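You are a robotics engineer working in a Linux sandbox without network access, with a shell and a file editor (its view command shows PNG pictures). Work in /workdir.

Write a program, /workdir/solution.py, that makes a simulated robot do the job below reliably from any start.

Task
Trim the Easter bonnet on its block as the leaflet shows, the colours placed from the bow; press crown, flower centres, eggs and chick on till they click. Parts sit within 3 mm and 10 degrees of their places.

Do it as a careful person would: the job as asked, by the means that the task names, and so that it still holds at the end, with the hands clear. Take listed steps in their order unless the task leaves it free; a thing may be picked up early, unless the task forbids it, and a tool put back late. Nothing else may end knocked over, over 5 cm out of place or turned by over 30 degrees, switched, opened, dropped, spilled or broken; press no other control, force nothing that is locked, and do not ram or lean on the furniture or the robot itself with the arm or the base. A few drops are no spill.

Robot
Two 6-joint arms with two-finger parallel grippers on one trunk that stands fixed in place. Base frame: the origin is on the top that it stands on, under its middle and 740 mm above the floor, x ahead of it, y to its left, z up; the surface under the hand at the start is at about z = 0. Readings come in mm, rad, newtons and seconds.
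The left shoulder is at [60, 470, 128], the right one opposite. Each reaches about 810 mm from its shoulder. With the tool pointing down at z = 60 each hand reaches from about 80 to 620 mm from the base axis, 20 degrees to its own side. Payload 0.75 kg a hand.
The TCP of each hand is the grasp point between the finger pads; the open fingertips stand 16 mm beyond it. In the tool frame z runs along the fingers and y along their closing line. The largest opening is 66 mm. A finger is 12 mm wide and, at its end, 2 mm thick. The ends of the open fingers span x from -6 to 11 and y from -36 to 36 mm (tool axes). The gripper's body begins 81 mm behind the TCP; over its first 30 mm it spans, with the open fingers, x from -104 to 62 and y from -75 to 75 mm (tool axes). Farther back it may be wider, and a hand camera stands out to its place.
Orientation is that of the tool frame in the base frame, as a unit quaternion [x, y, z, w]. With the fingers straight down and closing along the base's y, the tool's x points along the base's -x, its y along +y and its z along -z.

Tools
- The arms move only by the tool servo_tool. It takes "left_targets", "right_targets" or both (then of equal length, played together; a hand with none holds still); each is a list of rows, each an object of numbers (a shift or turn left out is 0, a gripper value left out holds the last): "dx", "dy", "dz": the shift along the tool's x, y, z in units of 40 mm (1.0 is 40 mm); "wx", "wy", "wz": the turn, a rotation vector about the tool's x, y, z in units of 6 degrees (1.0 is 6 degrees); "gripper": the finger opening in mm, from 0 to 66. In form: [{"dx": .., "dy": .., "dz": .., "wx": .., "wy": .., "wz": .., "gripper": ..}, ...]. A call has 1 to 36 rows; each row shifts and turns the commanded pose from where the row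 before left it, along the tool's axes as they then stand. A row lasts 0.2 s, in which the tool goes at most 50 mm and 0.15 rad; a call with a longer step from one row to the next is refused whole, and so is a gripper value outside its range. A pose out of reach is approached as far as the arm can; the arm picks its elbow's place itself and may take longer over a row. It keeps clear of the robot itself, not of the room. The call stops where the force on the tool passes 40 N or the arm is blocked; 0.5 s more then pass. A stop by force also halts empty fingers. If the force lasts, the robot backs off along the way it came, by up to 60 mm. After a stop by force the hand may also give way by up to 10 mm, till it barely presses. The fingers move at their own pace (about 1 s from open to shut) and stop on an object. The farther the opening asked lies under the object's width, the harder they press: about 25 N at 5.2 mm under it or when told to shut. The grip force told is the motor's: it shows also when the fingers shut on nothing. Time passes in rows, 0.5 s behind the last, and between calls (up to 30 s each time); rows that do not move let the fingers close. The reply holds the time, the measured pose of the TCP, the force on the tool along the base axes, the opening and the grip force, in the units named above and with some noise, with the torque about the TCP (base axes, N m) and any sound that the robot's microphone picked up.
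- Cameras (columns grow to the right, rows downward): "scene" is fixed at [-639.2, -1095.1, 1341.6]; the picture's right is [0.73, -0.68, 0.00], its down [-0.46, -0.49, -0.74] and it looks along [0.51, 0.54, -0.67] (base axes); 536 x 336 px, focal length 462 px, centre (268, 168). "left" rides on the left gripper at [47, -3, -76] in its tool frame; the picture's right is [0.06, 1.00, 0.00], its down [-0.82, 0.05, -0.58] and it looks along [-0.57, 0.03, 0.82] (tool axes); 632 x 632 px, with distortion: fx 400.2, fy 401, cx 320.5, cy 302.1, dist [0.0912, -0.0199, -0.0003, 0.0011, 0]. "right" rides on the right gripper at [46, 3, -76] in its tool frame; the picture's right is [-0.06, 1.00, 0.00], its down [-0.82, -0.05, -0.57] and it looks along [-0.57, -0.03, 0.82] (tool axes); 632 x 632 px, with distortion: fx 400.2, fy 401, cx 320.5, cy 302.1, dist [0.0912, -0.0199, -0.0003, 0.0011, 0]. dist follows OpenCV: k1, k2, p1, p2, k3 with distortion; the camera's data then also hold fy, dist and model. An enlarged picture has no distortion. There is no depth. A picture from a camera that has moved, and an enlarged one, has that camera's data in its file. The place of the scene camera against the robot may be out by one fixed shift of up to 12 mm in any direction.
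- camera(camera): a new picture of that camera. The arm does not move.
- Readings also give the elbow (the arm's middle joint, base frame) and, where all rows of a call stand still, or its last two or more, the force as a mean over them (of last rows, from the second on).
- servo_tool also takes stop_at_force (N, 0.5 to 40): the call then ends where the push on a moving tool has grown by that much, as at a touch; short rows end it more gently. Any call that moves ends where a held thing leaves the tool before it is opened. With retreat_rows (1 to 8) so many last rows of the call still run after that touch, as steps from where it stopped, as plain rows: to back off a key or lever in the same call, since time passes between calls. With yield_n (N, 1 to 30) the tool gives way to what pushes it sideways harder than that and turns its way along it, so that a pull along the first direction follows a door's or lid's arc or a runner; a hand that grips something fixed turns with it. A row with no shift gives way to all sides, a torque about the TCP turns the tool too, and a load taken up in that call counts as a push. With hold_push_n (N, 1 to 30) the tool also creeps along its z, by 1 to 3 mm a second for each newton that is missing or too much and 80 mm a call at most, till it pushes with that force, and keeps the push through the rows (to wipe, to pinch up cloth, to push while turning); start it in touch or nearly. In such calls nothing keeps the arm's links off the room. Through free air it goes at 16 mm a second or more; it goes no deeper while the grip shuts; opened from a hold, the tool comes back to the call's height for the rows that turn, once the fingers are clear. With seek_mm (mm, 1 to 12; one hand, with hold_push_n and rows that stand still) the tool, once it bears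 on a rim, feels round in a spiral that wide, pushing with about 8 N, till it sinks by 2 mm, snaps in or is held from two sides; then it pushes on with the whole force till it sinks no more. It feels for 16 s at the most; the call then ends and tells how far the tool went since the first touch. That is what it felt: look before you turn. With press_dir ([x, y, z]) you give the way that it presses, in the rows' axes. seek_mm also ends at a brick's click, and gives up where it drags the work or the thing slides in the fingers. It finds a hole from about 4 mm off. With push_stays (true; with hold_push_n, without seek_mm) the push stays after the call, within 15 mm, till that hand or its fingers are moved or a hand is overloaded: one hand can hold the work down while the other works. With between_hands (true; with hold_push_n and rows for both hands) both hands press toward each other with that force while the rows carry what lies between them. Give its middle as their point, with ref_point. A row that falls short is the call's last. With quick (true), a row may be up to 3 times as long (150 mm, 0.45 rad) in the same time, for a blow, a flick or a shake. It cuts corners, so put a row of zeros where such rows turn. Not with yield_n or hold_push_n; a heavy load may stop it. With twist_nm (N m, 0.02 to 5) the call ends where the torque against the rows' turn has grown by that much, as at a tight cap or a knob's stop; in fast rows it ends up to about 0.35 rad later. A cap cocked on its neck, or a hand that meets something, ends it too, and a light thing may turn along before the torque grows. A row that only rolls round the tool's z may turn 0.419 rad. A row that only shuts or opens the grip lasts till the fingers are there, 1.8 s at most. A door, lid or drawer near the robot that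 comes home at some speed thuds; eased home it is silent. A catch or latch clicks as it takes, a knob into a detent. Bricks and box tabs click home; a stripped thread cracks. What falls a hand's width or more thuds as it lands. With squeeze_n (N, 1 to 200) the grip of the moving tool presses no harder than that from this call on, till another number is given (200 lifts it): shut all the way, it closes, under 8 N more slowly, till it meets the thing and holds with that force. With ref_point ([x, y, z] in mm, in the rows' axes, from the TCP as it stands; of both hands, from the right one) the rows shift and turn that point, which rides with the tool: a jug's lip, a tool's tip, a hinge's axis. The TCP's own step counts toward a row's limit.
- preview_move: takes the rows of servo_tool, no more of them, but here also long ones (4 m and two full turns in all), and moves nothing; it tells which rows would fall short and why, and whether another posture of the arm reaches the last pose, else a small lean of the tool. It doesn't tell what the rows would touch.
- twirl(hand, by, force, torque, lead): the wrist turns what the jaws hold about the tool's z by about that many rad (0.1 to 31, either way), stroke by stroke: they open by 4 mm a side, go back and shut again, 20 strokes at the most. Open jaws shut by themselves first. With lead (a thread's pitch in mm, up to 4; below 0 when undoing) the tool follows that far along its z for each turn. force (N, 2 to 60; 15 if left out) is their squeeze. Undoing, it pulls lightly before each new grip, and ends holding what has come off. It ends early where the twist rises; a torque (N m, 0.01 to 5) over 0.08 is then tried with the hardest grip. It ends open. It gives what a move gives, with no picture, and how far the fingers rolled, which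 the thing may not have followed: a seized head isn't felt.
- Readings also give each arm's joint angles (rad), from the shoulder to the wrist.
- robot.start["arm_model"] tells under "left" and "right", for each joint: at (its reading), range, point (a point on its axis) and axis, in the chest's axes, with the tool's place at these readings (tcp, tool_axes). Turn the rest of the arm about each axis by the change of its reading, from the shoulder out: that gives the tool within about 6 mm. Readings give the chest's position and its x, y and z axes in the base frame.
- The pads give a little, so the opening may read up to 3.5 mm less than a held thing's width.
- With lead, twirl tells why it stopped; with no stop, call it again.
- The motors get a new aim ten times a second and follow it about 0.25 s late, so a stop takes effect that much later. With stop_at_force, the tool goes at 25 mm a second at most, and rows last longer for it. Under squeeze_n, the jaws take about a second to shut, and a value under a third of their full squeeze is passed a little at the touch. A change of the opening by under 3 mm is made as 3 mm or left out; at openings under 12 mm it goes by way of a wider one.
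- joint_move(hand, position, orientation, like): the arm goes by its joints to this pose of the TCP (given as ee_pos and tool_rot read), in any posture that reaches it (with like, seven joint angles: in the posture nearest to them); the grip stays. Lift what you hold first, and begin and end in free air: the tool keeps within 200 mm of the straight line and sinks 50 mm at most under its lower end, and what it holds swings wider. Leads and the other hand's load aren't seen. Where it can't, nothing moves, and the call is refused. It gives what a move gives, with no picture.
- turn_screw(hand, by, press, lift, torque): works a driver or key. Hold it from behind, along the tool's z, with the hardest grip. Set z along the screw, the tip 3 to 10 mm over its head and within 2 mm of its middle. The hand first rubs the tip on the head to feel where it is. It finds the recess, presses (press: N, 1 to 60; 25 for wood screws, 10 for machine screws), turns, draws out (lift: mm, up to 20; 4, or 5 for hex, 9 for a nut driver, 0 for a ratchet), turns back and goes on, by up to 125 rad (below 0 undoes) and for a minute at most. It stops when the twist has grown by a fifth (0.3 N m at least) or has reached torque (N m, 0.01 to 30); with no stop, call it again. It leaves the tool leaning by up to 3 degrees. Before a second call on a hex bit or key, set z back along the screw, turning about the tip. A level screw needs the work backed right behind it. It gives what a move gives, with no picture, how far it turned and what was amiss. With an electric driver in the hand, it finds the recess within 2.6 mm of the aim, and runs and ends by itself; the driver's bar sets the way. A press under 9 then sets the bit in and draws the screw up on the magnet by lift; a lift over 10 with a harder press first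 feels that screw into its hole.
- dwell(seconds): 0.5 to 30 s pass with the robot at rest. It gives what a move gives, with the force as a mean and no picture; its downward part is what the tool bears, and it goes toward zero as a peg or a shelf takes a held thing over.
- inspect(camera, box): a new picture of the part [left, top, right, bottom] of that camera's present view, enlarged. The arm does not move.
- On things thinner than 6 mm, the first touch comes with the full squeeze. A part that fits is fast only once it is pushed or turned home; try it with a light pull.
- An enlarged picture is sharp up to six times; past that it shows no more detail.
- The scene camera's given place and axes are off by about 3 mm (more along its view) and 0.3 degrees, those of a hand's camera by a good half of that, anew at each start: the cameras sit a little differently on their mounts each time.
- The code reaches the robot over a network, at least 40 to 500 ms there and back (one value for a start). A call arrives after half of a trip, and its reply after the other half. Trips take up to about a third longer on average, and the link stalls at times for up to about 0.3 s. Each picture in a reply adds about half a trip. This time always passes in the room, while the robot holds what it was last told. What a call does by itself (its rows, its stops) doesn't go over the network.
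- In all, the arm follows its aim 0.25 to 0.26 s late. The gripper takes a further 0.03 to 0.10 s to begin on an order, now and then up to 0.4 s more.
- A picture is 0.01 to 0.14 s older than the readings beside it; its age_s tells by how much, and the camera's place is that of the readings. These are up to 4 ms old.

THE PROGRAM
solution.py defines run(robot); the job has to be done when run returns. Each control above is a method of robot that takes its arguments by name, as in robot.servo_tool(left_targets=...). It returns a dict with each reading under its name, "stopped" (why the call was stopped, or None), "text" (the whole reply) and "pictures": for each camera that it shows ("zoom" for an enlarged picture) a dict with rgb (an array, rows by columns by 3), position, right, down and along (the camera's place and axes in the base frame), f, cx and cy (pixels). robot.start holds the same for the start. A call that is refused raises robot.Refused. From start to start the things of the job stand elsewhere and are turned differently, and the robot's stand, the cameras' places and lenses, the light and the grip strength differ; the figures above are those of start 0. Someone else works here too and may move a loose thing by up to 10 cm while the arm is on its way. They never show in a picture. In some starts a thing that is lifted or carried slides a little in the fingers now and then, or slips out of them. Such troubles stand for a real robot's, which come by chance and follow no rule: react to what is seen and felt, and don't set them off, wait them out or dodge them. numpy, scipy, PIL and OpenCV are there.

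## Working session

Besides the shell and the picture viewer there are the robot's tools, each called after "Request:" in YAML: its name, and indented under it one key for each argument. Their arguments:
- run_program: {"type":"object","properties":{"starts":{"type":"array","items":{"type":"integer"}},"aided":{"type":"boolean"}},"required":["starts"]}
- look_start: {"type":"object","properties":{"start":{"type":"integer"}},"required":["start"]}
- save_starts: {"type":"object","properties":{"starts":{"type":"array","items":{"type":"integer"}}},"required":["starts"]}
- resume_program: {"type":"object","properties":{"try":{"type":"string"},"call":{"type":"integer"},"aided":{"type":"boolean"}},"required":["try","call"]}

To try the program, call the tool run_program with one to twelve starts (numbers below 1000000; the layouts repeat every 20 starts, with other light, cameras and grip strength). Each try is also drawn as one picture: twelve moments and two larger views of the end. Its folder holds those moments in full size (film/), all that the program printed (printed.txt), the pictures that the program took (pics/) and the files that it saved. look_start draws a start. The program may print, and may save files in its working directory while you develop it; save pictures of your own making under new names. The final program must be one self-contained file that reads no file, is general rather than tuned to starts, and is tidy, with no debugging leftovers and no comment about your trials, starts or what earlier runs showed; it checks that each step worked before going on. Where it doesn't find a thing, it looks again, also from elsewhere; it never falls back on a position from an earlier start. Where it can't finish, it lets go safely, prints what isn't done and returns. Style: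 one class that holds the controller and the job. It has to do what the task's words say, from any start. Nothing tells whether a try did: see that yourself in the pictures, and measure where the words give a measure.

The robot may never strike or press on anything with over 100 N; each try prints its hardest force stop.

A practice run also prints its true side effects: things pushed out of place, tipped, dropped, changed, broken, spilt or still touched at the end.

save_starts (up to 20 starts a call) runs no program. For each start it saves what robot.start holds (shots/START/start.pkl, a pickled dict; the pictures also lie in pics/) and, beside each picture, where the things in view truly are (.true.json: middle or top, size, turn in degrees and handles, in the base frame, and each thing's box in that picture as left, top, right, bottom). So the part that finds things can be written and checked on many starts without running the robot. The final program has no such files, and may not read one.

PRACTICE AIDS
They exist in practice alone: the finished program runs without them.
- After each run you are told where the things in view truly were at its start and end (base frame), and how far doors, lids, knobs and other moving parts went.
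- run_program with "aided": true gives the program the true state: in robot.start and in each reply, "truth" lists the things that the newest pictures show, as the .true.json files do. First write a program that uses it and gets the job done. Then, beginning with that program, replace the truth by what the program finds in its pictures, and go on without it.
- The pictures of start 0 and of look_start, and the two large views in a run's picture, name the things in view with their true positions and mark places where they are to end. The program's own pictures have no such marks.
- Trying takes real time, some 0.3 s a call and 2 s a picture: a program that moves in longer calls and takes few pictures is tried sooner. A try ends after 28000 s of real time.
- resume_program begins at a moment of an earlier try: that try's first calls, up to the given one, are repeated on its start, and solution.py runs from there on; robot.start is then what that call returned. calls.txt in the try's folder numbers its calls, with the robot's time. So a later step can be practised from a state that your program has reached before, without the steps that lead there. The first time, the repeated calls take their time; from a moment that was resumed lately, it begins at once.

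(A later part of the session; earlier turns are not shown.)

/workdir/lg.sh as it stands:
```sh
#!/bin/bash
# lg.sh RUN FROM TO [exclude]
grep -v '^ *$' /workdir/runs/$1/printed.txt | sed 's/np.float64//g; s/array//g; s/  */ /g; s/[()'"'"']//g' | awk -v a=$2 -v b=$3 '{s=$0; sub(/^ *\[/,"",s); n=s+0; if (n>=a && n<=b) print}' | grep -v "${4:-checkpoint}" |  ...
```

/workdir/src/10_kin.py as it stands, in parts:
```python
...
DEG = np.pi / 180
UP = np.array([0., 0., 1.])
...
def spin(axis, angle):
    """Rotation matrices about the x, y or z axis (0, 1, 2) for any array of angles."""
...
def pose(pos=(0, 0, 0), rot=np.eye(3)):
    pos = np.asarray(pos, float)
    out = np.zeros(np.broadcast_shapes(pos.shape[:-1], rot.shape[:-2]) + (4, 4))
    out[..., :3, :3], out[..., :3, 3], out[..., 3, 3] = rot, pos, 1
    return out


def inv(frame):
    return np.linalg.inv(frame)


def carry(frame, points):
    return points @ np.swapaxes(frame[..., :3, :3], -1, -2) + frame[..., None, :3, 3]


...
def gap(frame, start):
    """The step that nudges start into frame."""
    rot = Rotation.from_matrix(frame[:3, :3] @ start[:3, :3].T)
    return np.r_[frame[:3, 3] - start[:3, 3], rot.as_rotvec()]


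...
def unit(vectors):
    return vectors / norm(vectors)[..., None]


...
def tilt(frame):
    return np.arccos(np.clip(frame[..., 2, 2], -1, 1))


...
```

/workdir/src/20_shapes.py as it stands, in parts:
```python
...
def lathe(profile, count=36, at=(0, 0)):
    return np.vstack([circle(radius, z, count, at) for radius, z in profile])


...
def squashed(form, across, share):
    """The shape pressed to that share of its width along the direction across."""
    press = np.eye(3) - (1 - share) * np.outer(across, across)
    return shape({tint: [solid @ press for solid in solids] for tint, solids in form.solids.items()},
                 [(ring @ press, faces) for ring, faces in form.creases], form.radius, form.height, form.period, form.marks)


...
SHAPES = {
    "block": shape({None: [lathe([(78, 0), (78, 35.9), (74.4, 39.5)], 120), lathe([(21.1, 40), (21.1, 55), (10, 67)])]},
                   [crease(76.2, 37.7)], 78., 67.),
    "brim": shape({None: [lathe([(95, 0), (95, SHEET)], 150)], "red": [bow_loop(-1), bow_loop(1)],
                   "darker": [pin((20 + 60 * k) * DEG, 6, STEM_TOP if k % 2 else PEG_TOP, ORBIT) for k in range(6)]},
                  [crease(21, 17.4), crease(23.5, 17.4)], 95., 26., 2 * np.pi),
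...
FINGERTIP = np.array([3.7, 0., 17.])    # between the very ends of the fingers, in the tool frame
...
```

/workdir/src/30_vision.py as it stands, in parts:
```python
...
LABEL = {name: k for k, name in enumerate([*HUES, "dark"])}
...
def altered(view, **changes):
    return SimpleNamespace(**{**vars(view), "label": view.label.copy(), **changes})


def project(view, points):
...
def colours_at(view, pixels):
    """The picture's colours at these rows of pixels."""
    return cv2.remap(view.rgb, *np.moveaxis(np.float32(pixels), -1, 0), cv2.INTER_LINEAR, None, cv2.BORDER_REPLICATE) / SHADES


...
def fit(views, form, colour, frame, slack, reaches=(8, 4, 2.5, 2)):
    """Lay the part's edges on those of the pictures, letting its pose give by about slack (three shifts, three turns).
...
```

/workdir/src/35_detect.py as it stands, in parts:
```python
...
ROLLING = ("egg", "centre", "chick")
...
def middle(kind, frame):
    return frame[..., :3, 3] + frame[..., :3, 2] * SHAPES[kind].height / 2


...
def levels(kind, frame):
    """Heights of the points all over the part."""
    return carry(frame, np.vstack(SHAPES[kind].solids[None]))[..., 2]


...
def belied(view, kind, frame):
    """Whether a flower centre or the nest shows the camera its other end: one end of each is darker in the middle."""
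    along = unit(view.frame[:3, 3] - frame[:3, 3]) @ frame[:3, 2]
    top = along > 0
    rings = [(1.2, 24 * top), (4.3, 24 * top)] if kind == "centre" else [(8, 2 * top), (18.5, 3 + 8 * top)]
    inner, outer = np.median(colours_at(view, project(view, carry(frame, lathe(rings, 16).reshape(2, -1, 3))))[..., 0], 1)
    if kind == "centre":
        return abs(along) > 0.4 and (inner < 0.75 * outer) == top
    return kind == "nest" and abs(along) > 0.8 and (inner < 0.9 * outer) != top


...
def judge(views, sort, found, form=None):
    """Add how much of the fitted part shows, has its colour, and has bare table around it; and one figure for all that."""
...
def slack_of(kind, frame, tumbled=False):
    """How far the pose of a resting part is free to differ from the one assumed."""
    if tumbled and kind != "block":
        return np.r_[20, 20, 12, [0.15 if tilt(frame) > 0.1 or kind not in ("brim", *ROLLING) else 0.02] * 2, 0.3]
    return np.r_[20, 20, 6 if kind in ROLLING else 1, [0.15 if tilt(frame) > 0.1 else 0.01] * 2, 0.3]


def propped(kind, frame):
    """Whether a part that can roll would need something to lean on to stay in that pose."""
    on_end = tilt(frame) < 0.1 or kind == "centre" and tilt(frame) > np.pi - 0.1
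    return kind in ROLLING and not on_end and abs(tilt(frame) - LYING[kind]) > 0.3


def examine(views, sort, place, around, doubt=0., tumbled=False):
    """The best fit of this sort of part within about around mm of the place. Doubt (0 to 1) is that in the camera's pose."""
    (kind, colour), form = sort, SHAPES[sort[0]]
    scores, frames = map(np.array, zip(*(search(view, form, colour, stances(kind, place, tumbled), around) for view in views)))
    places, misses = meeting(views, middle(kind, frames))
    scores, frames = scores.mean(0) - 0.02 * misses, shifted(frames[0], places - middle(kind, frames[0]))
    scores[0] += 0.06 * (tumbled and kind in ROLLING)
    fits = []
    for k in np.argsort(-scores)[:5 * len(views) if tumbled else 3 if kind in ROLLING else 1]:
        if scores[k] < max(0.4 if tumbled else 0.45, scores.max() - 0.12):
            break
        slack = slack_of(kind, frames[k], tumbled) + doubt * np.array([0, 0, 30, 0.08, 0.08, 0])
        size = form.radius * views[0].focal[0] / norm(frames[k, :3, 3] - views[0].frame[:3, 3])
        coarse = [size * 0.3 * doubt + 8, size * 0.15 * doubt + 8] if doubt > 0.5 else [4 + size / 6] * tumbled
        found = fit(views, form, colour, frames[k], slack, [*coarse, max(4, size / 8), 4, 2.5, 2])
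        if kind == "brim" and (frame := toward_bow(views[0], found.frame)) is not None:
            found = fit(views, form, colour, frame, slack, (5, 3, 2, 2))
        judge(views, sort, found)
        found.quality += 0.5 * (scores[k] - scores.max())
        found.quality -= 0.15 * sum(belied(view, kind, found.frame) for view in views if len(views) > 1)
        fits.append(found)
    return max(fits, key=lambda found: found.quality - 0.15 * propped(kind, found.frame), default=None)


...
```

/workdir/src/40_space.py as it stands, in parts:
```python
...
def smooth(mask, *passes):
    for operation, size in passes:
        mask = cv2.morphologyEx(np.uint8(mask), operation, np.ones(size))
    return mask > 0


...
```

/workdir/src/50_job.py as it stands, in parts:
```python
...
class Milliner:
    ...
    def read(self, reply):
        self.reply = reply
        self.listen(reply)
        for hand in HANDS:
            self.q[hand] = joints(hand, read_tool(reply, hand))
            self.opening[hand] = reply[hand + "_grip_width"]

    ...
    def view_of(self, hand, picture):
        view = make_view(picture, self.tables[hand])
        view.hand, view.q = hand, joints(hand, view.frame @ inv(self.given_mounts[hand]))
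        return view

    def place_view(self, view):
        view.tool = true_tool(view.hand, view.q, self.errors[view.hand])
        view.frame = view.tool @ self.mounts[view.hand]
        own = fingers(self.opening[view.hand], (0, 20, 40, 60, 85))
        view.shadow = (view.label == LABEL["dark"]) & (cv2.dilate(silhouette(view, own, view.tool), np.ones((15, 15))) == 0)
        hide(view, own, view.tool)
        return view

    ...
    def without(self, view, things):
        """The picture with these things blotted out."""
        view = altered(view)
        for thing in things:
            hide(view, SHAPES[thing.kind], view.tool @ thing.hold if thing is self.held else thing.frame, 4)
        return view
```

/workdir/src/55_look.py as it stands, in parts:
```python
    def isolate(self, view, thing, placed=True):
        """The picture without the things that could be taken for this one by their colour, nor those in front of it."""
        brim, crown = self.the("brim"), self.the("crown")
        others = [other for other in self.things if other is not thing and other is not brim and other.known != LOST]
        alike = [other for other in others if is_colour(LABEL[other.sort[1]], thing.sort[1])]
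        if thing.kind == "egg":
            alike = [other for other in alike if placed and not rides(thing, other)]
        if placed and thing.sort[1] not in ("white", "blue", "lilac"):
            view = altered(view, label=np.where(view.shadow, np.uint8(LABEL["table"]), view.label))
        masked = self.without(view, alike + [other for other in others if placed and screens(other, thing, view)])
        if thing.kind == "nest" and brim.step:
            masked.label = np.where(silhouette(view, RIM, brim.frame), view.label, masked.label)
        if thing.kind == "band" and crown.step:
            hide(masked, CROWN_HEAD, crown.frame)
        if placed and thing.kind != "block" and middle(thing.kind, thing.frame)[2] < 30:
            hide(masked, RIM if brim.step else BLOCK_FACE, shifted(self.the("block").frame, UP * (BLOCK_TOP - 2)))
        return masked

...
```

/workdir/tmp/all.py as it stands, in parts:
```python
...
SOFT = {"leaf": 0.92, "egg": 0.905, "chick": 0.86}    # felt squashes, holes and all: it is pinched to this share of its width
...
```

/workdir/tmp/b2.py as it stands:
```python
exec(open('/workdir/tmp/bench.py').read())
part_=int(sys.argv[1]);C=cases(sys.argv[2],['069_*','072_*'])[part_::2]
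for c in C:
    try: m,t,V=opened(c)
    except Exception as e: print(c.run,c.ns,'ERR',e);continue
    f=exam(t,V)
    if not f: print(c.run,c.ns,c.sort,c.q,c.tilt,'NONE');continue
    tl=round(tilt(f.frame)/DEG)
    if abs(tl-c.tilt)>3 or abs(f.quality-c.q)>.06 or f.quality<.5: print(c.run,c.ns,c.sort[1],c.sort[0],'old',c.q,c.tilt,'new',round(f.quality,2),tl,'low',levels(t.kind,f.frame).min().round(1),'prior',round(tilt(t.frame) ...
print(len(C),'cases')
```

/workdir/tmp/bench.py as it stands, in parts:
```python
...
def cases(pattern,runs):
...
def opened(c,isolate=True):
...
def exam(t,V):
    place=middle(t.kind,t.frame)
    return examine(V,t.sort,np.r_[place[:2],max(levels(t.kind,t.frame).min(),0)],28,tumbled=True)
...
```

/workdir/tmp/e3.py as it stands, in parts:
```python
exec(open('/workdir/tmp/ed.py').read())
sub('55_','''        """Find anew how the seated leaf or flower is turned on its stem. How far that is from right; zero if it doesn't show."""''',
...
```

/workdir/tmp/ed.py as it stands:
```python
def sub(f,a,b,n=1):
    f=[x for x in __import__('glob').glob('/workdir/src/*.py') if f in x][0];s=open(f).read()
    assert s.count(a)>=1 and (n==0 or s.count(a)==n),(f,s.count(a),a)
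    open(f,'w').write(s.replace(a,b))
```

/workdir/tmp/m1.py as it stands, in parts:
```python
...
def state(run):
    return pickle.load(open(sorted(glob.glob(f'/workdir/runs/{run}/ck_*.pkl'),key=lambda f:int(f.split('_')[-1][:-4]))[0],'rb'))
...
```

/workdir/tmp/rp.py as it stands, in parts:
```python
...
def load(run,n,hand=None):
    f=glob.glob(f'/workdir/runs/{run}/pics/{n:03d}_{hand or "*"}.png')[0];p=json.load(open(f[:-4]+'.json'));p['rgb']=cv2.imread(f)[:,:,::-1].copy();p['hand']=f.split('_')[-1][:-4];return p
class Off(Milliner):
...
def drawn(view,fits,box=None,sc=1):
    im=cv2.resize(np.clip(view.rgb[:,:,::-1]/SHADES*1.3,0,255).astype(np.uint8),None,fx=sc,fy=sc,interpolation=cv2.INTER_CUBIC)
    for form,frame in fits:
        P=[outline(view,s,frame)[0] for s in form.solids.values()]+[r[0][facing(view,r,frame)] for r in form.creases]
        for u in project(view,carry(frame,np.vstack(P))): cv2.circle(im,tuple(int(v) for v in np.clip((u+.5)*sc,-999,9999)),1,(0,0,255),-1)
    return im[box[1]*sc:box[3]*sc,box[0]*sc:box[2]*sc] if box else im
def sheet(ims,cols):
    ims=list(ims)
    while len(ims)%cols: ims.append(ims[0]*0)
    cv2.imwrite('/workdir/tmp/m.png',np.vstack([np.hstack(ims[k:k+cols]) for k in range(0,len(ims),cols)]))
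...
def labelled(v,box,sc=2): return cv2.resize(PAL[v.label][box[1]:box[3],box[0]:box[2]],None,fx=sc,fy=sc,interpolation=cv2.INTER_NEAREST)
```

```bash
cd /workdir && python - <<'E'
exec(open('tmp/ed.py').read())
sub('35_','kind not in ("brim", *ROLLING) else 0.02]','kind not in ("brim", "egg", "centre") else 0.025]')
sub('35_','''    """Whether a part that can roll would need something to lean on to stay in that pose."""''','''    """Whether an egg or a flower centre would need something to lean on to stay in that pose."""''')
sub('35_','return kind in ROLLING and not on_end','return kind in ("egg", "centre") and not on_end')
sub('35_','''    scores[0] += 0.06 * (tumbled and kind in ROLLING)
    fits = []
''','''    scores, fits = scores - [0.06 * propped(kind, frame) for frame in frames], []
''')
sub('35_','found.quality - 0.15 * propped(kind, found.frame)','found.quality - 0.12 * propped(kind, found.frame)')
E
cat > tmp/b3.py <<'E'
exec(open('/workdir/tmp/bench.py').read())
part_=int(sys.argv[1]);C=cases('blue',['069_*','072_*']);C=([c for c in C if c.tilt<30 or c.tilt>150]+[c for c in C if 30<c.tilt<150][::4])[part_::2]
def grown(v,k):
    if not k: return v
    g=cv2.dilate(np.uint8(v.label==LABEL['blue']),cv2.getStructuringElement(cv2.MORPH_ELLIPSE,(2*k+1,)*2))>0
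    return altered(v,label=np.where(g&(v.label==LABEL['table']),np.uint8(LABEL['blue']),v.label))
for c in C:
    m,t,V=opened(c);out=[]
    for k in (0,1,2,3):
        f=exam(t,[grown(v,k) for v in V]);out.append(f'{f.quality:.2f} {tilt(f.frame)/DEG:3.0f} {levels(t.kind,f.frame).min():4.1f}' if f else 'NONE')
    print(f'{c.run:12s} {c.ns[1]:5d} {c.q:.2f} {c.tilt:3d} |',' | '.join(out),flush=True)
E
export OMP_NUM_THREADS=1; time (python tmp/b3.py 0 > tmp/o0.txt & python tmp/b3.py 1 > tmp/o1.txt; wait); sort -k4 -n tmp/o0.txt tmp/o1.txt
```

```text
069_start22    869 0.77   1 | 0.75   1 43.0 | 0.82   2 42.9 | 0.84   1 42.9 | 0.82   1 42.9
069_start36    909 0.73   1 | 0.70   2 43.2 | 0.74   1 43.3 | 0.82   1 43.3 | 0.82   1 43.3
072_start28   1218 0.41   1 | 0.37   1  0.2 | 0.49   1  0.3 | 0.69   1  0.3 | 0.71   1  0.2
069_start25    797 0.42   2 | 0.47   1 -2.6 | 0.53   1 -1.5 | 0.61   1 -1.4 | 0.62   1 -1.4
069_start25    829 0.31   3 | 0.28   1 -1.3 | 0.38   1 -1.3 | 0.46   1 -1.4 | 0.53   2 -1.3
069_start25    903 0.27   3 | 0.26   2 -1.6 | 0.35   1 -1.5 | 0.52   1 -1.5 | 0.65   1 -1.5
069_start29   1002 0.66   3 | 0.70   1 42.4 | 0.76   1 42.7 | 0.82   1 42.6 | 0.82   1 42.6
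072_start41    909 0.66   3 | 0.66   3 42.3 | 0.79   3 42.3 | 0.84   1 42.7 | 0.84   1 42.7
069_start25    917 0.44   4 | 0.43   2 -1.8 | 0.52   1 -1.2 | 0.63   1 -1.1 | 0.65   1 -1.1
072_start32    893 0.51   4 | 0.38   1 -2.2 | 0.49   2 -2.3 | 0.60   1 -2.2 | 0.62   1 -2.2
069_start34    853 0.57   5 | 0.51   2 -2.1 | 0.56   1 -2.0 | 0.62   1 -2.0 | 0.64   1 -2.0
072_start28   1241 0.39   5 | 0.37   0  0.7 | 0.50   2  0.1 | 0.58   1  0.0 | 0.61   1 -0.1
072_start41    858 0.45  10 | 0.41   3 -2.3 | 0.42   2 -2.0 | 0.54   2 -1.9 | 0.60 172 -7.2
072_start44    970 0.37  13 | 0.39 166 -8.0 | 0.53  13 -3.5 | 0.62 165 -7.7 | 0.62 165 -7.5
069_start25    823 0.31  14 | 0.37   1 -2.2 | 0.47   1 -1.6 | 0.57   1 -1.5 | 0.62   1 -1.5
072_start26    866 0.44  14 | 0.45  14 -3.4 | 0.44  14 -3.3 | 0.52 166 -6.7 | 0.53 159 -8.5
069_start29    866 0.49  15 | 0.41   1 -0.9 | 0.54   1 -1.0 | 0.62   2 -1.1 | 0.68   2 -1.1
069_start31    894 0.36  15 | 0.36   1 -2.2 | 0.43   1 -1.8 | 0.53   1 -2.0 | 0.53   1 -1.9
072_start28   1234 0.32  15 | 0.46  16 -3.0 | 0.54   2 -0.2 | 0.78   3 -0.4 | 0.86   3 -0.4
072_start44   1082 0.37  17 | 0.40  12 -3.3 | 0.52 173 -7.5 | 0.53   4 -1.2 | 0.61 177 -7.0
069_start29    903 0.72  97 | 0.69  97 -1.9 | 0.77  97 -1.9 | 0.82  97 -1.9 | 0.83  97 -1.9
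069_start43    846 0.68  97 | 0.69  97 -2.1 | 0.75  97 -2.1 | 0.82  97 -2.1 | 0.83  97 -2.1
069_start1     972 0.67  98 | 0.66  98 -0.8 | 0.69  98 -0.8 | 0.73  98 -0.8 | 0.73  98 -0.8
069_start37    214 0.80  98 | 0.78  98  1.4 | 0.89  98  1.4 | 0.94  98  1.4 | 0.95  98  1.4
069_start39    958 0.68  98 | 0.68  98 -1.5 | 0.78  98 -1.5 | 0.84  98 -1.5 | 0.85  98 -1.5
069_start43   1030 0.56  98 | 0.65  99 -2.3 | 0.73  98 -2.3 | 0.76  99 -2.3 | 0.81  98 -2.2
072_start33    964 0.77  98 | 0.77  98 -2.4 | 0.81  98 -2.4 | 0.87  98 -2.4 | 0.89  98 -2.4
072_start41    823 0.61  98 | 0.62  98 -1.4 | 0.69  98 -1.4 | 0.69  98 -1.4 | 0.69  97 -1.4
072_start44   1122 0.57  98 | 0.57  98 41.1 | 0.74  98 41.0 | 0.81  98 41.1 | 0.83  98 41.1
069_start25    865 0.51  99 | 0.48  99 -3.7 | 0.44  98 -3.9 | 0.56  97 -3.5 | 0.58  97 -3.4
069_start34    788 0.74  99 | 0.70  98 -1.8 | 0.78  98 -1.8 | 0.82  99 -1.8 | 0.81  99 -1.8
072_start26    939 0.64  99 | 0.63  99 -2.5 | 0.67  99 -2.4 | 0.67  99 -2.4 | 0.65  99 -2.4
072_start28    177 0.59 122 | 0.59 122  2.3 | 0.73 122  2.4 | 0.84 122  2.4 | 0.86 122  2.4
069_start25    910 0.34 159 | 0.32   1 -2.6 | 0.36   1 -2.3 | 0.45   1 -2.2 | 0.50   1 -2.1
069_start36    811 0.42 163 | 0.41   1 -1.1 | 0.56   1 -1.0 | 0.67   1 -1.0 | 0.69   1 -0.9
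069_start25    811 0.40 172 | 0.33   1 -3.0 | 0.50   1 -2.2 | 0.56   1 -2.0 | 0.63   1 -2.0
069_start25    836 0.39 177 | 0.36   1 -2.8 | 0.43   1 -1.8 | 0.55   0 -1.7 | 0.64   1 -1.7
072_start28   1180 0.42 177 | 0.32   2 -0.0 | 0.37   5 -0.3 | 0.60   1  0.1 | 0.61   2 -0.1
072_start28   1193 0.39 177 | 0.40   2  0.4 | 0.51   1  0.6 | 0.58   3  0.3 | 0.60   1  0.6
072_start28   1205 0.40 177 | 0.35   5 -0.8 | 0.47   2 -0.4 | 0.55   1 -0.5 | 0.57   1 -0.4
069_start43    969 0.46 178 | 0.43   2 -1.9 | 0.54   2 -2.1 | 0.57   2 -2.1 | 0.65 176 -7.1
real	0m42.905s
user	1m19.989s
sys	0m0.358s
```

```bash
cd /workdir && python - <<'E'
exec(open('tmp/ed.py').read())
sub('35_','''    """Whether a flower centre or the nest shows the camera its other end: one end of each is darker in the middle."""
    along = unit(view.frame[:3, 3] - frame[:3, 3]) @ frame[:3, 2]
    top = along > 0
    rings = [(1.2, 24 * top), (4.3, 24 * top)] if kind == "centre" else [(8, 2 * top), (18.5, 3 + 8 * top)]
    inner, outer = np.median(colours_at(view, project(view, carry(frame, lathe(rings, 16).reshape(2, -1, 3))))[..., 0], 1)
    if kind == "centre":
        return abs(along) > 0.4 and (inner < 0.75 * outer) == top
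    return kind == "nest" and abs(along) > 0.8 and (inner < 0.9 * outer) != top
''','''    """Whether a flower centre, an egg or the nest shows the camera its other end: one end is darker in the middle."""
    along = unit(view.frame[:3, 3] - frame[:3, 3]) @ frame[:3, 2]
    top = along > 0
    rings = [(8, 2 * top), (18.5, 3 + 8 * top)] if kind == "nest" else [(r, SHAPES[kind].height * top) for r in (1.2, 4.3)]
    inner, outer = np.median(colours_at(view, project(view, carry(frame, lathe(rings, 16).reshape(2, -1, 3))))[..., 0], 1)
    if kind == "nest":
        return abs(along) > 0.8 and (inner < 0.9 * outer) != top
    return abs(along) > {"centre": 0.4, "egg": 0.75}.get(kind, 1) and (inner < 0.75 * outer) == top
''')
sub('55_','''        masked = self.without(view, alike +''','''        if placed and thing.sort[1] == "blue":      # the rim of blue felt has the table's tint
            rim = smooth(view.label == LABEL["blue"], (cv2.MORPH_DILATE, (5, 5))) & (view.label == LABEL["table"])
            view = altered(view, label=np.where(rim, np.uint8(LABEL["blue"]), view.label))
        masked = self.without(view, alike +''')
E
sed -i 's/for k in (0,1,2,3)/for k in (0,)/' tmp/b3.py
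export OMP_NUM_THREADS=1; time (python tmp/b2.py 0 'egg|centre|chick' > tmp/o0.txt & python tmp/b2.py 1 'egg|centre|chick' > tmp/o1.txt; wait); sort tmp/o0.txt tmp/o1.txt | awk '{d=$11-$8; if (d<0) d=-d; if (d>3 || $10<$7-0.03 || $10<0.5) print}'; python tmp/r1.py | head -6
```

```text
069_start1 [1221, 1223] gold chick old 0.77 96 new 0.78 108 low -0.1 prior 97
069_start1 [1362, 1365] gold chick old 0.61 3 new 0.61 14 low 80.9 prior 2
069_start1 [843, 846] gold centre old 0.37 177 new 0.87 0 low -1.5 prior 1
069_start25 [1316, 1319] gold chick old 0.62 8 new 0.65 3 low 81.5 prior 1
069_start25 [809, 811] blue egg old 0.4 172 new 0.57 1 low -2.0 prior 1
069_start25 [821, 823] blue egg old 0.31 14 new 0.6 1 low -1.5 prior 172
069_start25 [827, 829] blue egg old 0.31 3 new 0.44 1 low -1.2 prior 27
069_start25 [834, 836] blue egg old 0.39 177 new 0.59 1 low -1.7 prior 31
069_start25 [907, 910] blue egg old 0.34 159 new 0.5 1 low -2.2 prior 134
069_start29 [1352, 1355] gold chick old 0.62 4 new 0.65 12 low 81.4 prior 1
069_start29 [545, 548] gold centre old 0.6 83 new 0.67 87 low -2.7 prior 87
069_start29 [863, 866] blue egg old 0.49 15 new 0.65 2 low -1.1 prior 107
069_start31 [1235, 1238] gold chick old 0.68 12 new 0.67 5 low -1.1 prior 1
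069_start31 [892, 894] blue egg old 0.36 15 new 0.52 1 low -2.0 prior 0
069_start34 [1180, 1182] gold chick old 0.67 8 new 0.69 3 low 81.0 prior 3
069_start34 [851, 853] blue egg old 0.57 5 new 0.63 1 low -2.1 prior 2
069_start36 [1151, 1154] gold chick old 0.66 1 new 0.63 12 low 81.2 prior 1
069_start36 [809, 811] blue egg old 0.42 163 new 0.68 0 low -0.9 prior 0
069_start37 [876, 879] orange egg old 0.68 94 new 0.67 98 low -1.0 prior 94
069_start39 [1416, 1419] gold chick old 0.71 5 new 0.71 12 low 81.5 prior 1
069_start43 [1405, 1408] gold chick old 0.63 9 new 0.64 3 low 81.8 prior 1
069_start43 [967, 969] blue egg old 0.46 178 new 0.56 2 low -2.0 prior 1
072_start20 [56, 59] blue egg old 0.44 89 new 0.59 84 low 3.8 prior 102
072_start26 [1200, 1203] gold chick old 0.59 7 new 0.58 12 low -2.7 prior 1
072_start26 [1279, 1282] gold chick old 0.59 13 new 0.57 2 low 81.7 prior 1
072_start26 [863, 866] blue egg old 0.44 14 new 0.36 157 low -8.3 prior 0
072_start28 [1178, 1180] blue egg old 0.42 177 new 0.63 2 low -0.1 prior 0
072_start28 [1190, 1193] blue egg old 0.39 177 new 0.59 1 low 0.6 prior 176
072_start28 [1203, 1205] blue egg old 0.4 177 new 0.55 1 low -0.5 prior 177
072_start28 [1231, 1234] blue egg old 0.32 15 new 0.81 2 low -0.3 prior 1
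072_start28 [1238, 1241] blue egg old 0.39 5 new 0.6 1 low -0.0 prior 13
072_start28 [1544, 1547] gold chick old 0.65 8 new 0.66 12 low 81.6 prior 1
072_start30 [750, 753] gold centre old 0.45 15 new 0.91 0 low 9.7 prior 1
072_start32 [1094, 1096] lime egg old 0.64 177 new 0.76 0 low -2.6 prior 1
072_start32 [1286, 1289] gold chick old 0.66 2 new 0.7 12 low -3.3 prior 1
072_start41 [856, 858] blue egg old 0.45 10 new 0.53 2 low -1.8 prior 0
072_start44 [1440, 1442] gold chick old 0.73 107 new 0.73 94 low -1.8 prior 98
072_start44 [1499, 1501] gold chick old 0.72 7 new 0.71 11 low -1.9 prior 2
072_start44 [967, 970] blue egg old 0.37 13 new 0.6 9 low -2.7 prior 0
072_start51 [1391, 1394] gold chick old 0.62 13 new 0.62 8 low -2.0 prior 1
072_start51 [1431, 1433] gold chick old 0.68 7 new 0.71 11 low 79.8 prior 1
072_start51 [897, 899] gold centre old 0.91 84 new 0.88 88 low -1.8 prior 87
072_start51 [971, 974] gold centre old 0.76 87 new 0.79 91 low -1.6 prior 90
180 cases
180 cases
[468.61  -1.49  16.64] 87.23101758083247 [0.98 0.19 0.05]
[ 539.7  -199.67    9.7 ] 99.33042701513165 [ 0.3  -0.94 -0.16]
[496.84  81.25   8.93] 0.17680769017679682 [ 0. -0.  1.]
(555, 558) 0.813354848525301 [496.28  81.5    9.53] 0.477817512636461 [-0.    0.01  1.  ]
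(560, 563) 0.8412120159843315 [496.24  81.26  10.61] 0.4793193772555128 [-0.01  0.    1.  ]
(578, 581) 0.7436113037591471 [496.48  81.34   9.19] 0.48113156924218564 [-0.    0.01  1.  ]
real	2m51.715s
user	5m20.178s
sys	0m0.993s
```

```bash
cd /workdir && cat > tmp/b4.py <<'E'
exec(open('/workdir/tmp/bench.py').read())
part_=int(sys.argv[1]);count=0
for f in sorted(glob.glob('/workdir/runs/069_*/printed.txt')+glob.glob('/workdir/runs/072_*/printed.txt'))[part_::2]:
    dr=os.path.dirname(f);run=dr.split('/')[-1];L=open(f).read().split('\n');st=state(run)
    for i,l in enumerate(L):
        g=re.match(r'\s*\[(\d+) \d+s .\] entered \[(.*?)\]',l)
        if not g: continue
        vs=sorted(v for v in (int(x.split('_')[-1][:-4]) for x in glob.glob(dr+'/v_*.pkl')) if v<=int(g[1]))
        d=pickle.load(open(f'{dr}/v_{vs[-2]}.pkl','rb'));t=d['held']
        if not t or t.kind not in('egg','centre'): continue
        m=Off.__new__(Off);m.__dict__.update(st);p=d['pic'];p['rgb']=cv2.imdecode(d['png'],1);m.opening=d['opening'];m.hand=d['hand']
        local=altered(m.place_view(m.view_of(m.hand,p)),frame=m.mounts[m.hand]);form=SHAPES[t.kind];colour=t.sort[1]
        if t.kind in SOFT: form=squashed(form,t.hold[1,:3],min(1,(m.opening[m.hand]+1.7)/t.width))
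        fitted=lambda start,slack: judge([local],t.sort,fit([local],form,colour,start,slack,(12,6,4,2.5,2)),form)
        a=fitted(t.hold,[2,.7,1,.02,.08,.05]);pivot=pose(FINGERTIP-UP*5)
        b=max((fitted(pivot@pose(rot=spin(0,r))@inv(pivot)@t.hold,[2,2,1,.08,.08,.05]) for r in(-.2,.2)),key=lambda f:f.quality)
        off=np.array(g[2].split(),float);ok=any('lowered' in x and float(x.split()[4])<3.5 for x in L[i+1:i+4]);count+=1
        if b.quality>a.quality+.05 or not ok: print(run,vs[-2],t.sort,'ok' if ok else 'MISS',f'{a.quality:.2f} {b.quality:.2f}',a.frame[1,2].round(2),b.frame[1,2].round(2),(b.frame-a.frame)[:3,3],flush=True)
print(count,'holds')
E
export OMP_NUM_THREADS=1; time (python tmp/b4.py 0 > tmp/o0.txt & python tmp/b4.py 1 > tmp/o1.txt; wait); sort tmp/o0.txt tmp/o1.txt
```

```text
069_start25 1120 ('egg', 'lime') ok 0.76 0.82 -0.04 -0.03 [-0.04 -0.15  0.03]
069_start29 1189 ('egg', 'lime') ok 0.81 0.88 0.01 -0.01 [ 0.03  0.32 -0.11]
069_start29 656 ('centre', 'gold') MISS 0.85 0.87 0.0 0.01 [ 0.04 -0.08 -0.12]
069_start29 786 ('egg', 'blue') MISS 0.71 0.73 -0.02 0.15 [ 0.66 -2.51 -0.26]
069_start34 536 ('centre', 'gold') MISS 0.80 0.84 -0.01 -0.01 [-0.    0.01 -0.04]
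069_start34 618 ('centre', 'gold') ok 0.88 0.94 -0.03 -0.03 [ 0.    0.1  -0.03]
069_start34 694 ('centre', 'gold') MISS 0.83 0.85 -0.04 -0.03 [-0.   -0.08 -0.01]
069_start37 598 ('centre', 'gold') MISS 0.81 0.87 0.04 0.03 [-0.01  0.07  0.03]
069_start38 743 ('centre', 'gold') MISS 0.79 0.77 -0.03 -0.03 [-0.   -0.07 -0.02]
069_start38 892 ('egg', 'blue') MISS 0.75 0.69 -0.03 -0.0 [-0.06 -0.4   0.24]
069_start39 1270 ('egg', 'lime') MISS 0.82 0.77 0.03 -0.01 [-0.14  0.76 -0.35]
069_start39 736 ('centre', 'gold') MISS 0.79 0.47 0.02 -0.14 [-0.67  3.03  0.5 ]
069_start39 755 ('centre', 'gold') MISS 0.65 0.69 -0.03 0.02 [-0.06 -0.58  0.77]
069_start39 832 ('centre', 'gold') MISS 0.83 0.86 0.0 0.01 [ 0.02 -0.07 -0.02]
069_start39 860 ('centre', 'gold') MISS 0.82 0.83 0.0 0.01 [ 0.05 -0.05 -0.2 ]
069_start39 887 ('centre', 'gold') MISS 0.66 0.68 0.0 0.01 [ 0.01 -0.08 -0.05]
072_start27 514 ('centre', 'gold') MISS 0.83 0.81 0.01 0.0 [-0.01  0.16  0.01]
072_start27 797 ('egg', 'blue') ok 0.58 0.66 -0.02 -0.08 [-0.26  0.96 -0.07]
072_start28 1024 ('centre', 'gold') MISS 0.85 0.85 0.0 -0.0 [ 0.02  0.06 -0.04]
072_start28 1087 ('centre', 'gold') MISS 0.91 0.91 -0.02 -0.02 [ 0.01 -0.05 -0.06]
072_start30 908 ('centre', 'gold') MISS 0.87 0.89 -0.05 -0.06 [ 0.04  0.04 -0.08]
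072_start30 942 ('centre', 'gold') MISS 0.89 0.89 0.01 0.0 [-0.01  0.06 -0.03]
072_start30 953 ('centre', 'gold') ok 0.82 0.87 0.0 -0.0 [ 0.03  0.05 -0.06]
072_start32 1203 ('egg', 'lime') ok 0.69 0.88 -0.03 -0.04 [ 1.72  0.22 -1.07]
072_start32 608 ('centre', 'gold') MISS 0.80 0.81 -0.01 -0.01 [-0.04 -0.08  0.07]
072_start32 996 ('egg', 'orange') ok 0.79 0.86 -0.03 -0.02 [ 0.01 -0.16  0.06]
072_start33 870 ('centre', 'gold') MISS 0.75 0.76 0.02 0.03 [ 0.04 -0.09 -0.08]
072_start41 877 ('egg', 'blue') ok 0.49 0.69 -0.03 -0.12 [-0.69  2.04 -0.28]
072_start44 1100 ('egg', 'blue') ok 0.49 0.59 0.02 -0.06 [-0.24  1.49 -0.58]
072_start44 897 ('centre', 'gold') MISS 0.88 0.83 0.02 0.02 [ 0.01  0.07 -0.06]
90 holdsTraceback (most recent call last):
  File "/workdir/tmp/b4.py", line 4, in <module>
    dr=os.path.dirname(f);run=dr.split('/')[-1];L=open(f).read().split('\n');st=state(run)
                                                                                ~~~~~^^^^^
  File "<string>", line 10, in state
IndexError: list index out of range

real	0m15.320s
user	0m22.994s
sys	0m0.846s
```

```bash
cd /workdir && for r in 072_start30:905:965 072_start28:1020:1045 069_start39:830:900; do IFS=: read a b c <<< $r; echo == $a; W=150 ./lg.sh $a $b $c 'TEXT|press|route|plan'; done
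```

```text
== 072_start30
[905 1990s l] hold 0.8 0.97 [ 0.14 -0.1 0.07 0.6 0.21 -0.82] 14.6
[905 1990s l] bonnet 0.89 25.0 [ 0.1 -0.01 0.37 -0.26 -0.19 -1.41] 40.7
[908 1994s l] hold 0.9 0.96 [ 0.11 -0.06 -0.17 0.16 0.05 -0.65] 14.6
[908 1994s l] bonnet 0.91 49.0 [-0.48 0.1 -0.55 0.21 -0.15 -0.38] 40.16
[908 1994s l] below small, pink 1.0
[913 2006s l] settled 3 [-0.06 -0.2 -0.21]
[915 2008s l] searched
[915 2008s l] hold 0.7 0.96 [ -8.75 -0.3 -7.03 -0.21 -37.46 0.41] 14.6
[915 2008s l] entered [ 7.43 3.81 7.39 14.95 -35.03 1.93] [0.0, -1.0, 3.0]
[916 2010s l] plan [inf 9.5]
[916 2010s l] route 359 347
[918 2020s l] searched
[918 2020s l] hold 0.94 0.95 [ 8.77 0.33 7.12 0.49 37.55 -1.09] 14.6
[920 2029s l] settled 0 [-2.19 0.33 1.83]
[921 2030s l] put -0.82 [ 3.27 0.03 -0.83 -0.53 -0.96 -0.42]
[924 2036s l] in_place centre [-40.54 105.17 -51.99 -0.18 0.18 3.41]
[924 2036s l] move centre, gold, 320 centre, gold 1.5 left True 0.0 0.26 [248.47 404.92 12. ] 0.0
[926 2042s l] refit centre 0.95 0.94 [ 0.24 0.48 -0.47 -0.01 -0.46 0.33] 0.98 0
[930 2051s l] settled 2 [ 0.01 0.59 -0.21]
[931 2051s l] refit centre 0.9 0.95 [ 0. 0.04 -0.15 -0.06 -0.15 -0.28] 0.99 1
[934 2055s l] refit centre 0.95 0.94 [ 0.08 -0.16 -0.02 0.12 0.06 0.34] 0.99 1
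[935 2057s l] gripped centre 0.34 15.1 32.9 [ 2.4 -0.88 -1.44]
[937 2060s l] hold 0.94 0.95 [-0.37 0.28 0.27 -0.04 0.06 0.09] 15.1
[939 2065s l] hold 0.85 1.0 [ 0.13 -0.12 -0.16 0.28 0.13 0.49] 15.1
[939 2065s l] bonnet 0.92 49.0 [ 0.26 0.49 -0.03 -0.21 0.06 0.5 ] 40.13
[942 2069s l] hold 0.94 0.94 [ 0.06 0.01 -0.04 -0. 0.12 0.24] 15.1
[942 2069s l] bonnet 0.96 99.0 [-0.28 -0. 0.19 0.05 0.15 -0.13] 40.32
[942 2069s l] below small, pink 1.0
[945 2076s l] settled 1 [-0.14 -0.32 -1.15]
[947 2078s l] searched
[947 2078s l] hold 0.69 0.95 [-1.1 0.18 -3.19 -1.05 -7.76 -0.81] 15.1
[947 2078s l] entered [ 1.14 -0.15 2.47 -4.35 -7.7 0.57] [0.1, 0.2, 2.5]
[950 2088s l] hold 0.93 0.99 [ 1.65 -0.13 0.62 0.66 5.11 -0.45] 15.1
[950 2088s l] bonnet 0.97 103.0 [ 0.22 0.32 -0.23 -0.06 0.18 -0.09] 40.09
[953 2092s l] hold 0.87 0.94 [-0.33 0. 1.74 0.21 2.22 -0.15] 15.1
[953 2092s l] bonnet 0.98 235.0 [-0.08 -0.15 0.12 0.02 -0.08 -0.13] 40.2
[953 2092s l] below small, pink 1.0
[959 2106s l] settled 4 [ 0.12 0.57 -0.29]
[961 2108s l] searched
[961 2108s l] hold 0.73 0.96 [-1.36 0.25 -2.39 -1.04 -7.43 -1.9 ] 15.1
[961 2108s l] entered [-0.81 -1.52 2.23 -8.37 -1.1 1.56] [0.5, -0.5, 3.3]
 [962] TEXT [heard: snap] [heard]
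[963 2111s l] lowered 3.47 [-0.33 2.12 3.47 -8.67 -1.46 1.49] [-3.3, 2.6, 22.8]
== 072_start28
[1021 2320s l] hold 0.94 0.98 [-0.01 0.05 -2.07 -0.08 -0.08 0.4 ] 14.8
[1021 2320s l] bonnet 0.97 106.0 [ 0.85 -0.11 0.87 0. 0.35 -0.15] 40.57
[1024 2324s l] hold 0.9 0.95 [ 0.18 -0.01 -0.56 -0.16 -0.19 0.26] 14.8
[1024 2324s l] bonnet 0.97 237.0 [-0.01 0.09 -0.06 -0.07 0.04 0.04] 40.51
[1024 2324s l] below small, pink 1.0
[1027 2330s l] settled 1 [ 0.08 -0.01 -0.29]
[1029 2332s l] searched
[1029 2332s l] hold 0.64 0.96 [ -8.24 0.35 -7.32 -0.1 -35.12 -0.73] 14.8
[1029 2332s l] entered [ 6.32 -4.44 7.58 -21.44 -28.61 0.51] [1.0, 0.5, 3.5]
[1030 2334s l] plan [ inf 8.96]
[1032 2344s l] searched
[1032 2344s l] hold 0.62 0.97 [ -3.45 0.8 0.5 -1.31 -14.5 -3.89] 14.8
[1034 2349s l] settled 0 [-0.13 -0.19 -2.9 ]
[1036 2352s l] put -0.27 [ 0.1 0.21 -0.38 -0.36 -0.6 0.02]
[1039 2357s l] in_place centre [137.98 231.42 -52.27 -0.05 -0.02 -7.23]
[1039 2357s l] move centre, gold, 320 centre, gold 1.2 left True 0.0 0.06 [409.99 525.37 12. ] 0.0
[1041 2365s l] refit centre 0.32 0.84 [-3.74 -2.21 -0.63 -0.43 0.26 0.21] 0.98 1
== 069_start39
[832 1962s r] hold 0.88 0.94 [ 0.09 -0.01 -0.09 -0.03 0.06 -0.38] 14.8
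[832 1962s r] bonnet 0.95 129.0 [ 0.12 0.43 -0.14 -0.27 0.08 -0.36] 40.47
[832 1962s r] below small, pink 1.0
[840 1982s r] settled 6 [-0.04 0.14 1.91]
[844 1986s r] searched
[844 1986s r] hold 0.59 0.96 [ -2.41 -0.11 -3.75 0.81 -14.11 1.03] 14.8
[844 1986s r] entered [ 1.37 0.19 3.47 8.33 -12.15 -0.34] [5.0, 4.6, 2.2]
[848 2005s r] hold 0.7 0.99 [ 2.64 0.21 0.08 -0.57 7.53 0.75] 14.8
[848 2005s r] bonnet 0.93 50.0 [ 0.67 -0.36 -0.42 0.53 0.11 -0.46] 40.05
[851 2010s r] hold 0.77 0.93 [ 0.66 0.01 0.33 -0.19 2.85 0.03] 14.8
[851 2010s r] bonnet 0.96 149.0 [ 0.04 -0.09 0.15 -0.06 -0.17 -0.01] 40.2
[851 2010s r] below small, pink 1.0
[851 2010s r] MISHAP the way is out of reach centre, gold [399.09 -33.25 106.35] @ follow:1210 < glide:1224 < settle:1264 < slip_on:1920 < deliver:202
[854 2016s r] hold 0.89 0.95 [-0.27 0.01 0.93 -0.04 1. -0.08] 14.8
[857 2028s r] hold 0.91 0.97 [-0.28 -0.06 1.18 -0.03 1.28 -0.48] 14.8
[857 2028s r] bonnet 0.82 14.0 [-0.5 0.19 -0.09 -0.03 0.04 -0.08] 40.12
[860 2032s r] hold 0.86 0.95 [-0.14 -0.01 0.73 -0.01 1.23 -0.12] 14.8
[860 2032s r] bonnet 0.92 45.0 [-0.01 0.03 0.01 0. 0.01 -0.09] 40.13
[860 2032s r] below small, pink 1.0
[866 2047s r] settled 4 [ 0.07 -0.22 -0.05]
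[870 2051s r] searched
[870 2051s r] hold 0.65 0.95 [ -0.98 0.29 -4.5 -0.36 -11.49 0.61] 14.8
[870 2051s r] entered [-0.06 -0.02 4.7 12.25 -2.01 -0.37] [3.6, 2.3, 2.6]
[871 2054s r] route 732 701
[874 2065s r] hold 0.75 0.99 [ 1.68 -0.02 0.82 -0.03 6.22 -0.37] 14.8
[874 2065s r] bonnet 0.93 40.0 [-0.13 -0.28 0.1 -0.01 0.1 0.15] 40.22
[877 2070s r] hold 0.86 0.93 [-0.09 -0.14 1.21 0.29 2.15 -0.01] 14.8
[877 2070s r] bonnet 0.97 146.0 [ 0.3 0.19 0.23 -0.01 -0.14 0.03] 40.45
[877 2070s r] below small, pink 1.0
[877 2070s r] MISHAP the way is out of reach centre, gold [398.85 -34.63 106.97] @ follow:1210 < glide:1224 < settle:1264 < slip_on:1920 < deliver:202
[880 2076s r] hold 0.89 0.95 [-0.31 -0.06 1.08 -0.05 0.99 0.13] 14.8
[884 2096s r] hold 0.93 0.96 [-0.47 -0.12 1.78 0.11 1.96 -0.62] 14.8
[884 2096s r] bonnet 0.97 84.0 [-0.39 -0.31 0.01 0.16 -0.04 -0.07] 40.47
[887 2100s r] searched
[887 2100s r] hold 0.74 0.93 [-0. 0.03 0.21 -0.31 0.29 -0.78] 14.8
[887 2100s r] bonnet 0.98 179.0 [ 0.36 0.17 -0.54 -0.25 0.1 -0.21] 39.93
[887 2100s r] below small, pink 1.0
[892 2113s r] settled 3 [ 0.2 -0.05 -0.1 ]
[895 2116s r] searched
[895 2116s r] hold 0.57 0.97 [ -1.86 -0.17 -3.56 0.6 -12.39 -0.39] 14.8
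[895 2116s r] entered [ 1.05 -0.1 4.08 -2.6 -11.83 1.04] [5.6, 7.0, 1.9]
[896 2119s r] route 1252 1204
[900 2138s r] hold 0.72 0.99 [ 2.21 0.21 -0.17 -0.39 6.11 -0.01] 14.8
[900 2138s r] bonnet 0.96 81.0 [-0.33 -0.42 0.21 0.19 0.03 -1.02] 40.14
```

```bash
cd /workdir && cat > tmp/b5.py <<'E'
exec(open('/workdir/tmp/bench.py').read())
ims=[];B=(240,150,390,300)
for run,n in (('072_start30',915),('072_start30',947),('072_start28',1029),('069_start39',844),('069_start39',870),('069_start39',895)):
    d=pickle.load(open(f'/workdir/runs/{run}/v_{n}.pkl','rb'));t=d['held']
    m=Off.__new__(Off);m.__dict__.update(state(run));p=d['pic'];p['rgb']=cv2.imdecode(d['png'],1);m.opening=d['opening'];m.hand=d['hand']
    local=altered(m.place_view(m.view_of(m.hand,p)),frame=m.mounts[m.hand]);form=SHAPES[t.kind]
    a=judge([local],t.sort,fit([local],form,'gold',t.hold,[2,.7,1,.02,.08,.05],(12,6,4,2.5,2)),form)
    b=judge([local],t.sort,fit([local],form,'gold',t.hold,[2,.7,1,.02,.08,.05],(2.5,2)),form)
    print(run,n,t.hold_quality,a.share,a.filled,gap(a.frame,t.hold)*[1,1,1,57,57,57],'|',b.share,b.filled,gap(b.frame,t.hold)*[1,1,1,57,57,57])
    ims+=[drawn(local,[(form,t.hold)],B,2),labelled(local,B),cv2.resize(cv2.imread(f'/workdir/runs/{run}/d_{n}.jpg')[150:300,240:390],None,fx=2,fy=2)]
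sheet(ims,6)
E
python tmp/b5.py
```

```text
072_start30 915 0.8699925010853693 0.7254901960784313 0.9099949005609383 [ 0.08 -0.1  -0.32  0.25 -0.06 -0.55] | 0.75 0.9102269829125224 [ 0.1  -0.08 -0.38  0.2  -0.11 -0.36]
072_start30 947 0.8900005293526018 0.5740740740740741 0.8941648948736121 [ 0.27  0.03 -0.44 -0.18  0.22 -0.09] | 0.5740740740740741 0.8952223273415326 [ 0.18 -0.01 -0.36 -0.03  0.09  0.08]
072_start28 1029 0.8514903129657228 0.6530612244897959 0.9030167040638245 [-0.07  0.21  0.21 -0.25 -0.02  0.26] | 0.6530612244897959 0.9012192087583976 [-0.04  0.2   0.19 -0.24  0.07  0.47]
069_start39 844 0.82578125 0.543859649122807 0.9022556390977443 [-0.11 -0.11 -0.08  0.13 -0.4  -0.33] | 0.543859649122807 0.9003751563151313 [-0.04 -0.04 -0.19 -0.11 -0.36 -0.42]
069_start39 870 0.8171807471434491 0.6071428571428571 0.9048410554747559 [-0.09  0.09 -0.   -0.31 -0.26  0.2 ] | 0.6181818181818182 0.9042774086378738 [-0.08  0.1   0.01 -0.33 -0.23  0.18]
069_start39 895 0.6876375461224311 0.4107142857142857 0.8890045814244065 [ 0.03 -0.   -0.14 -0.04 -0.09 -0.47] | 0.4107142857142857 0.8910457107075767 [-0.02 -0.05 -0.12  0.07 -0.19 -0.49]
```

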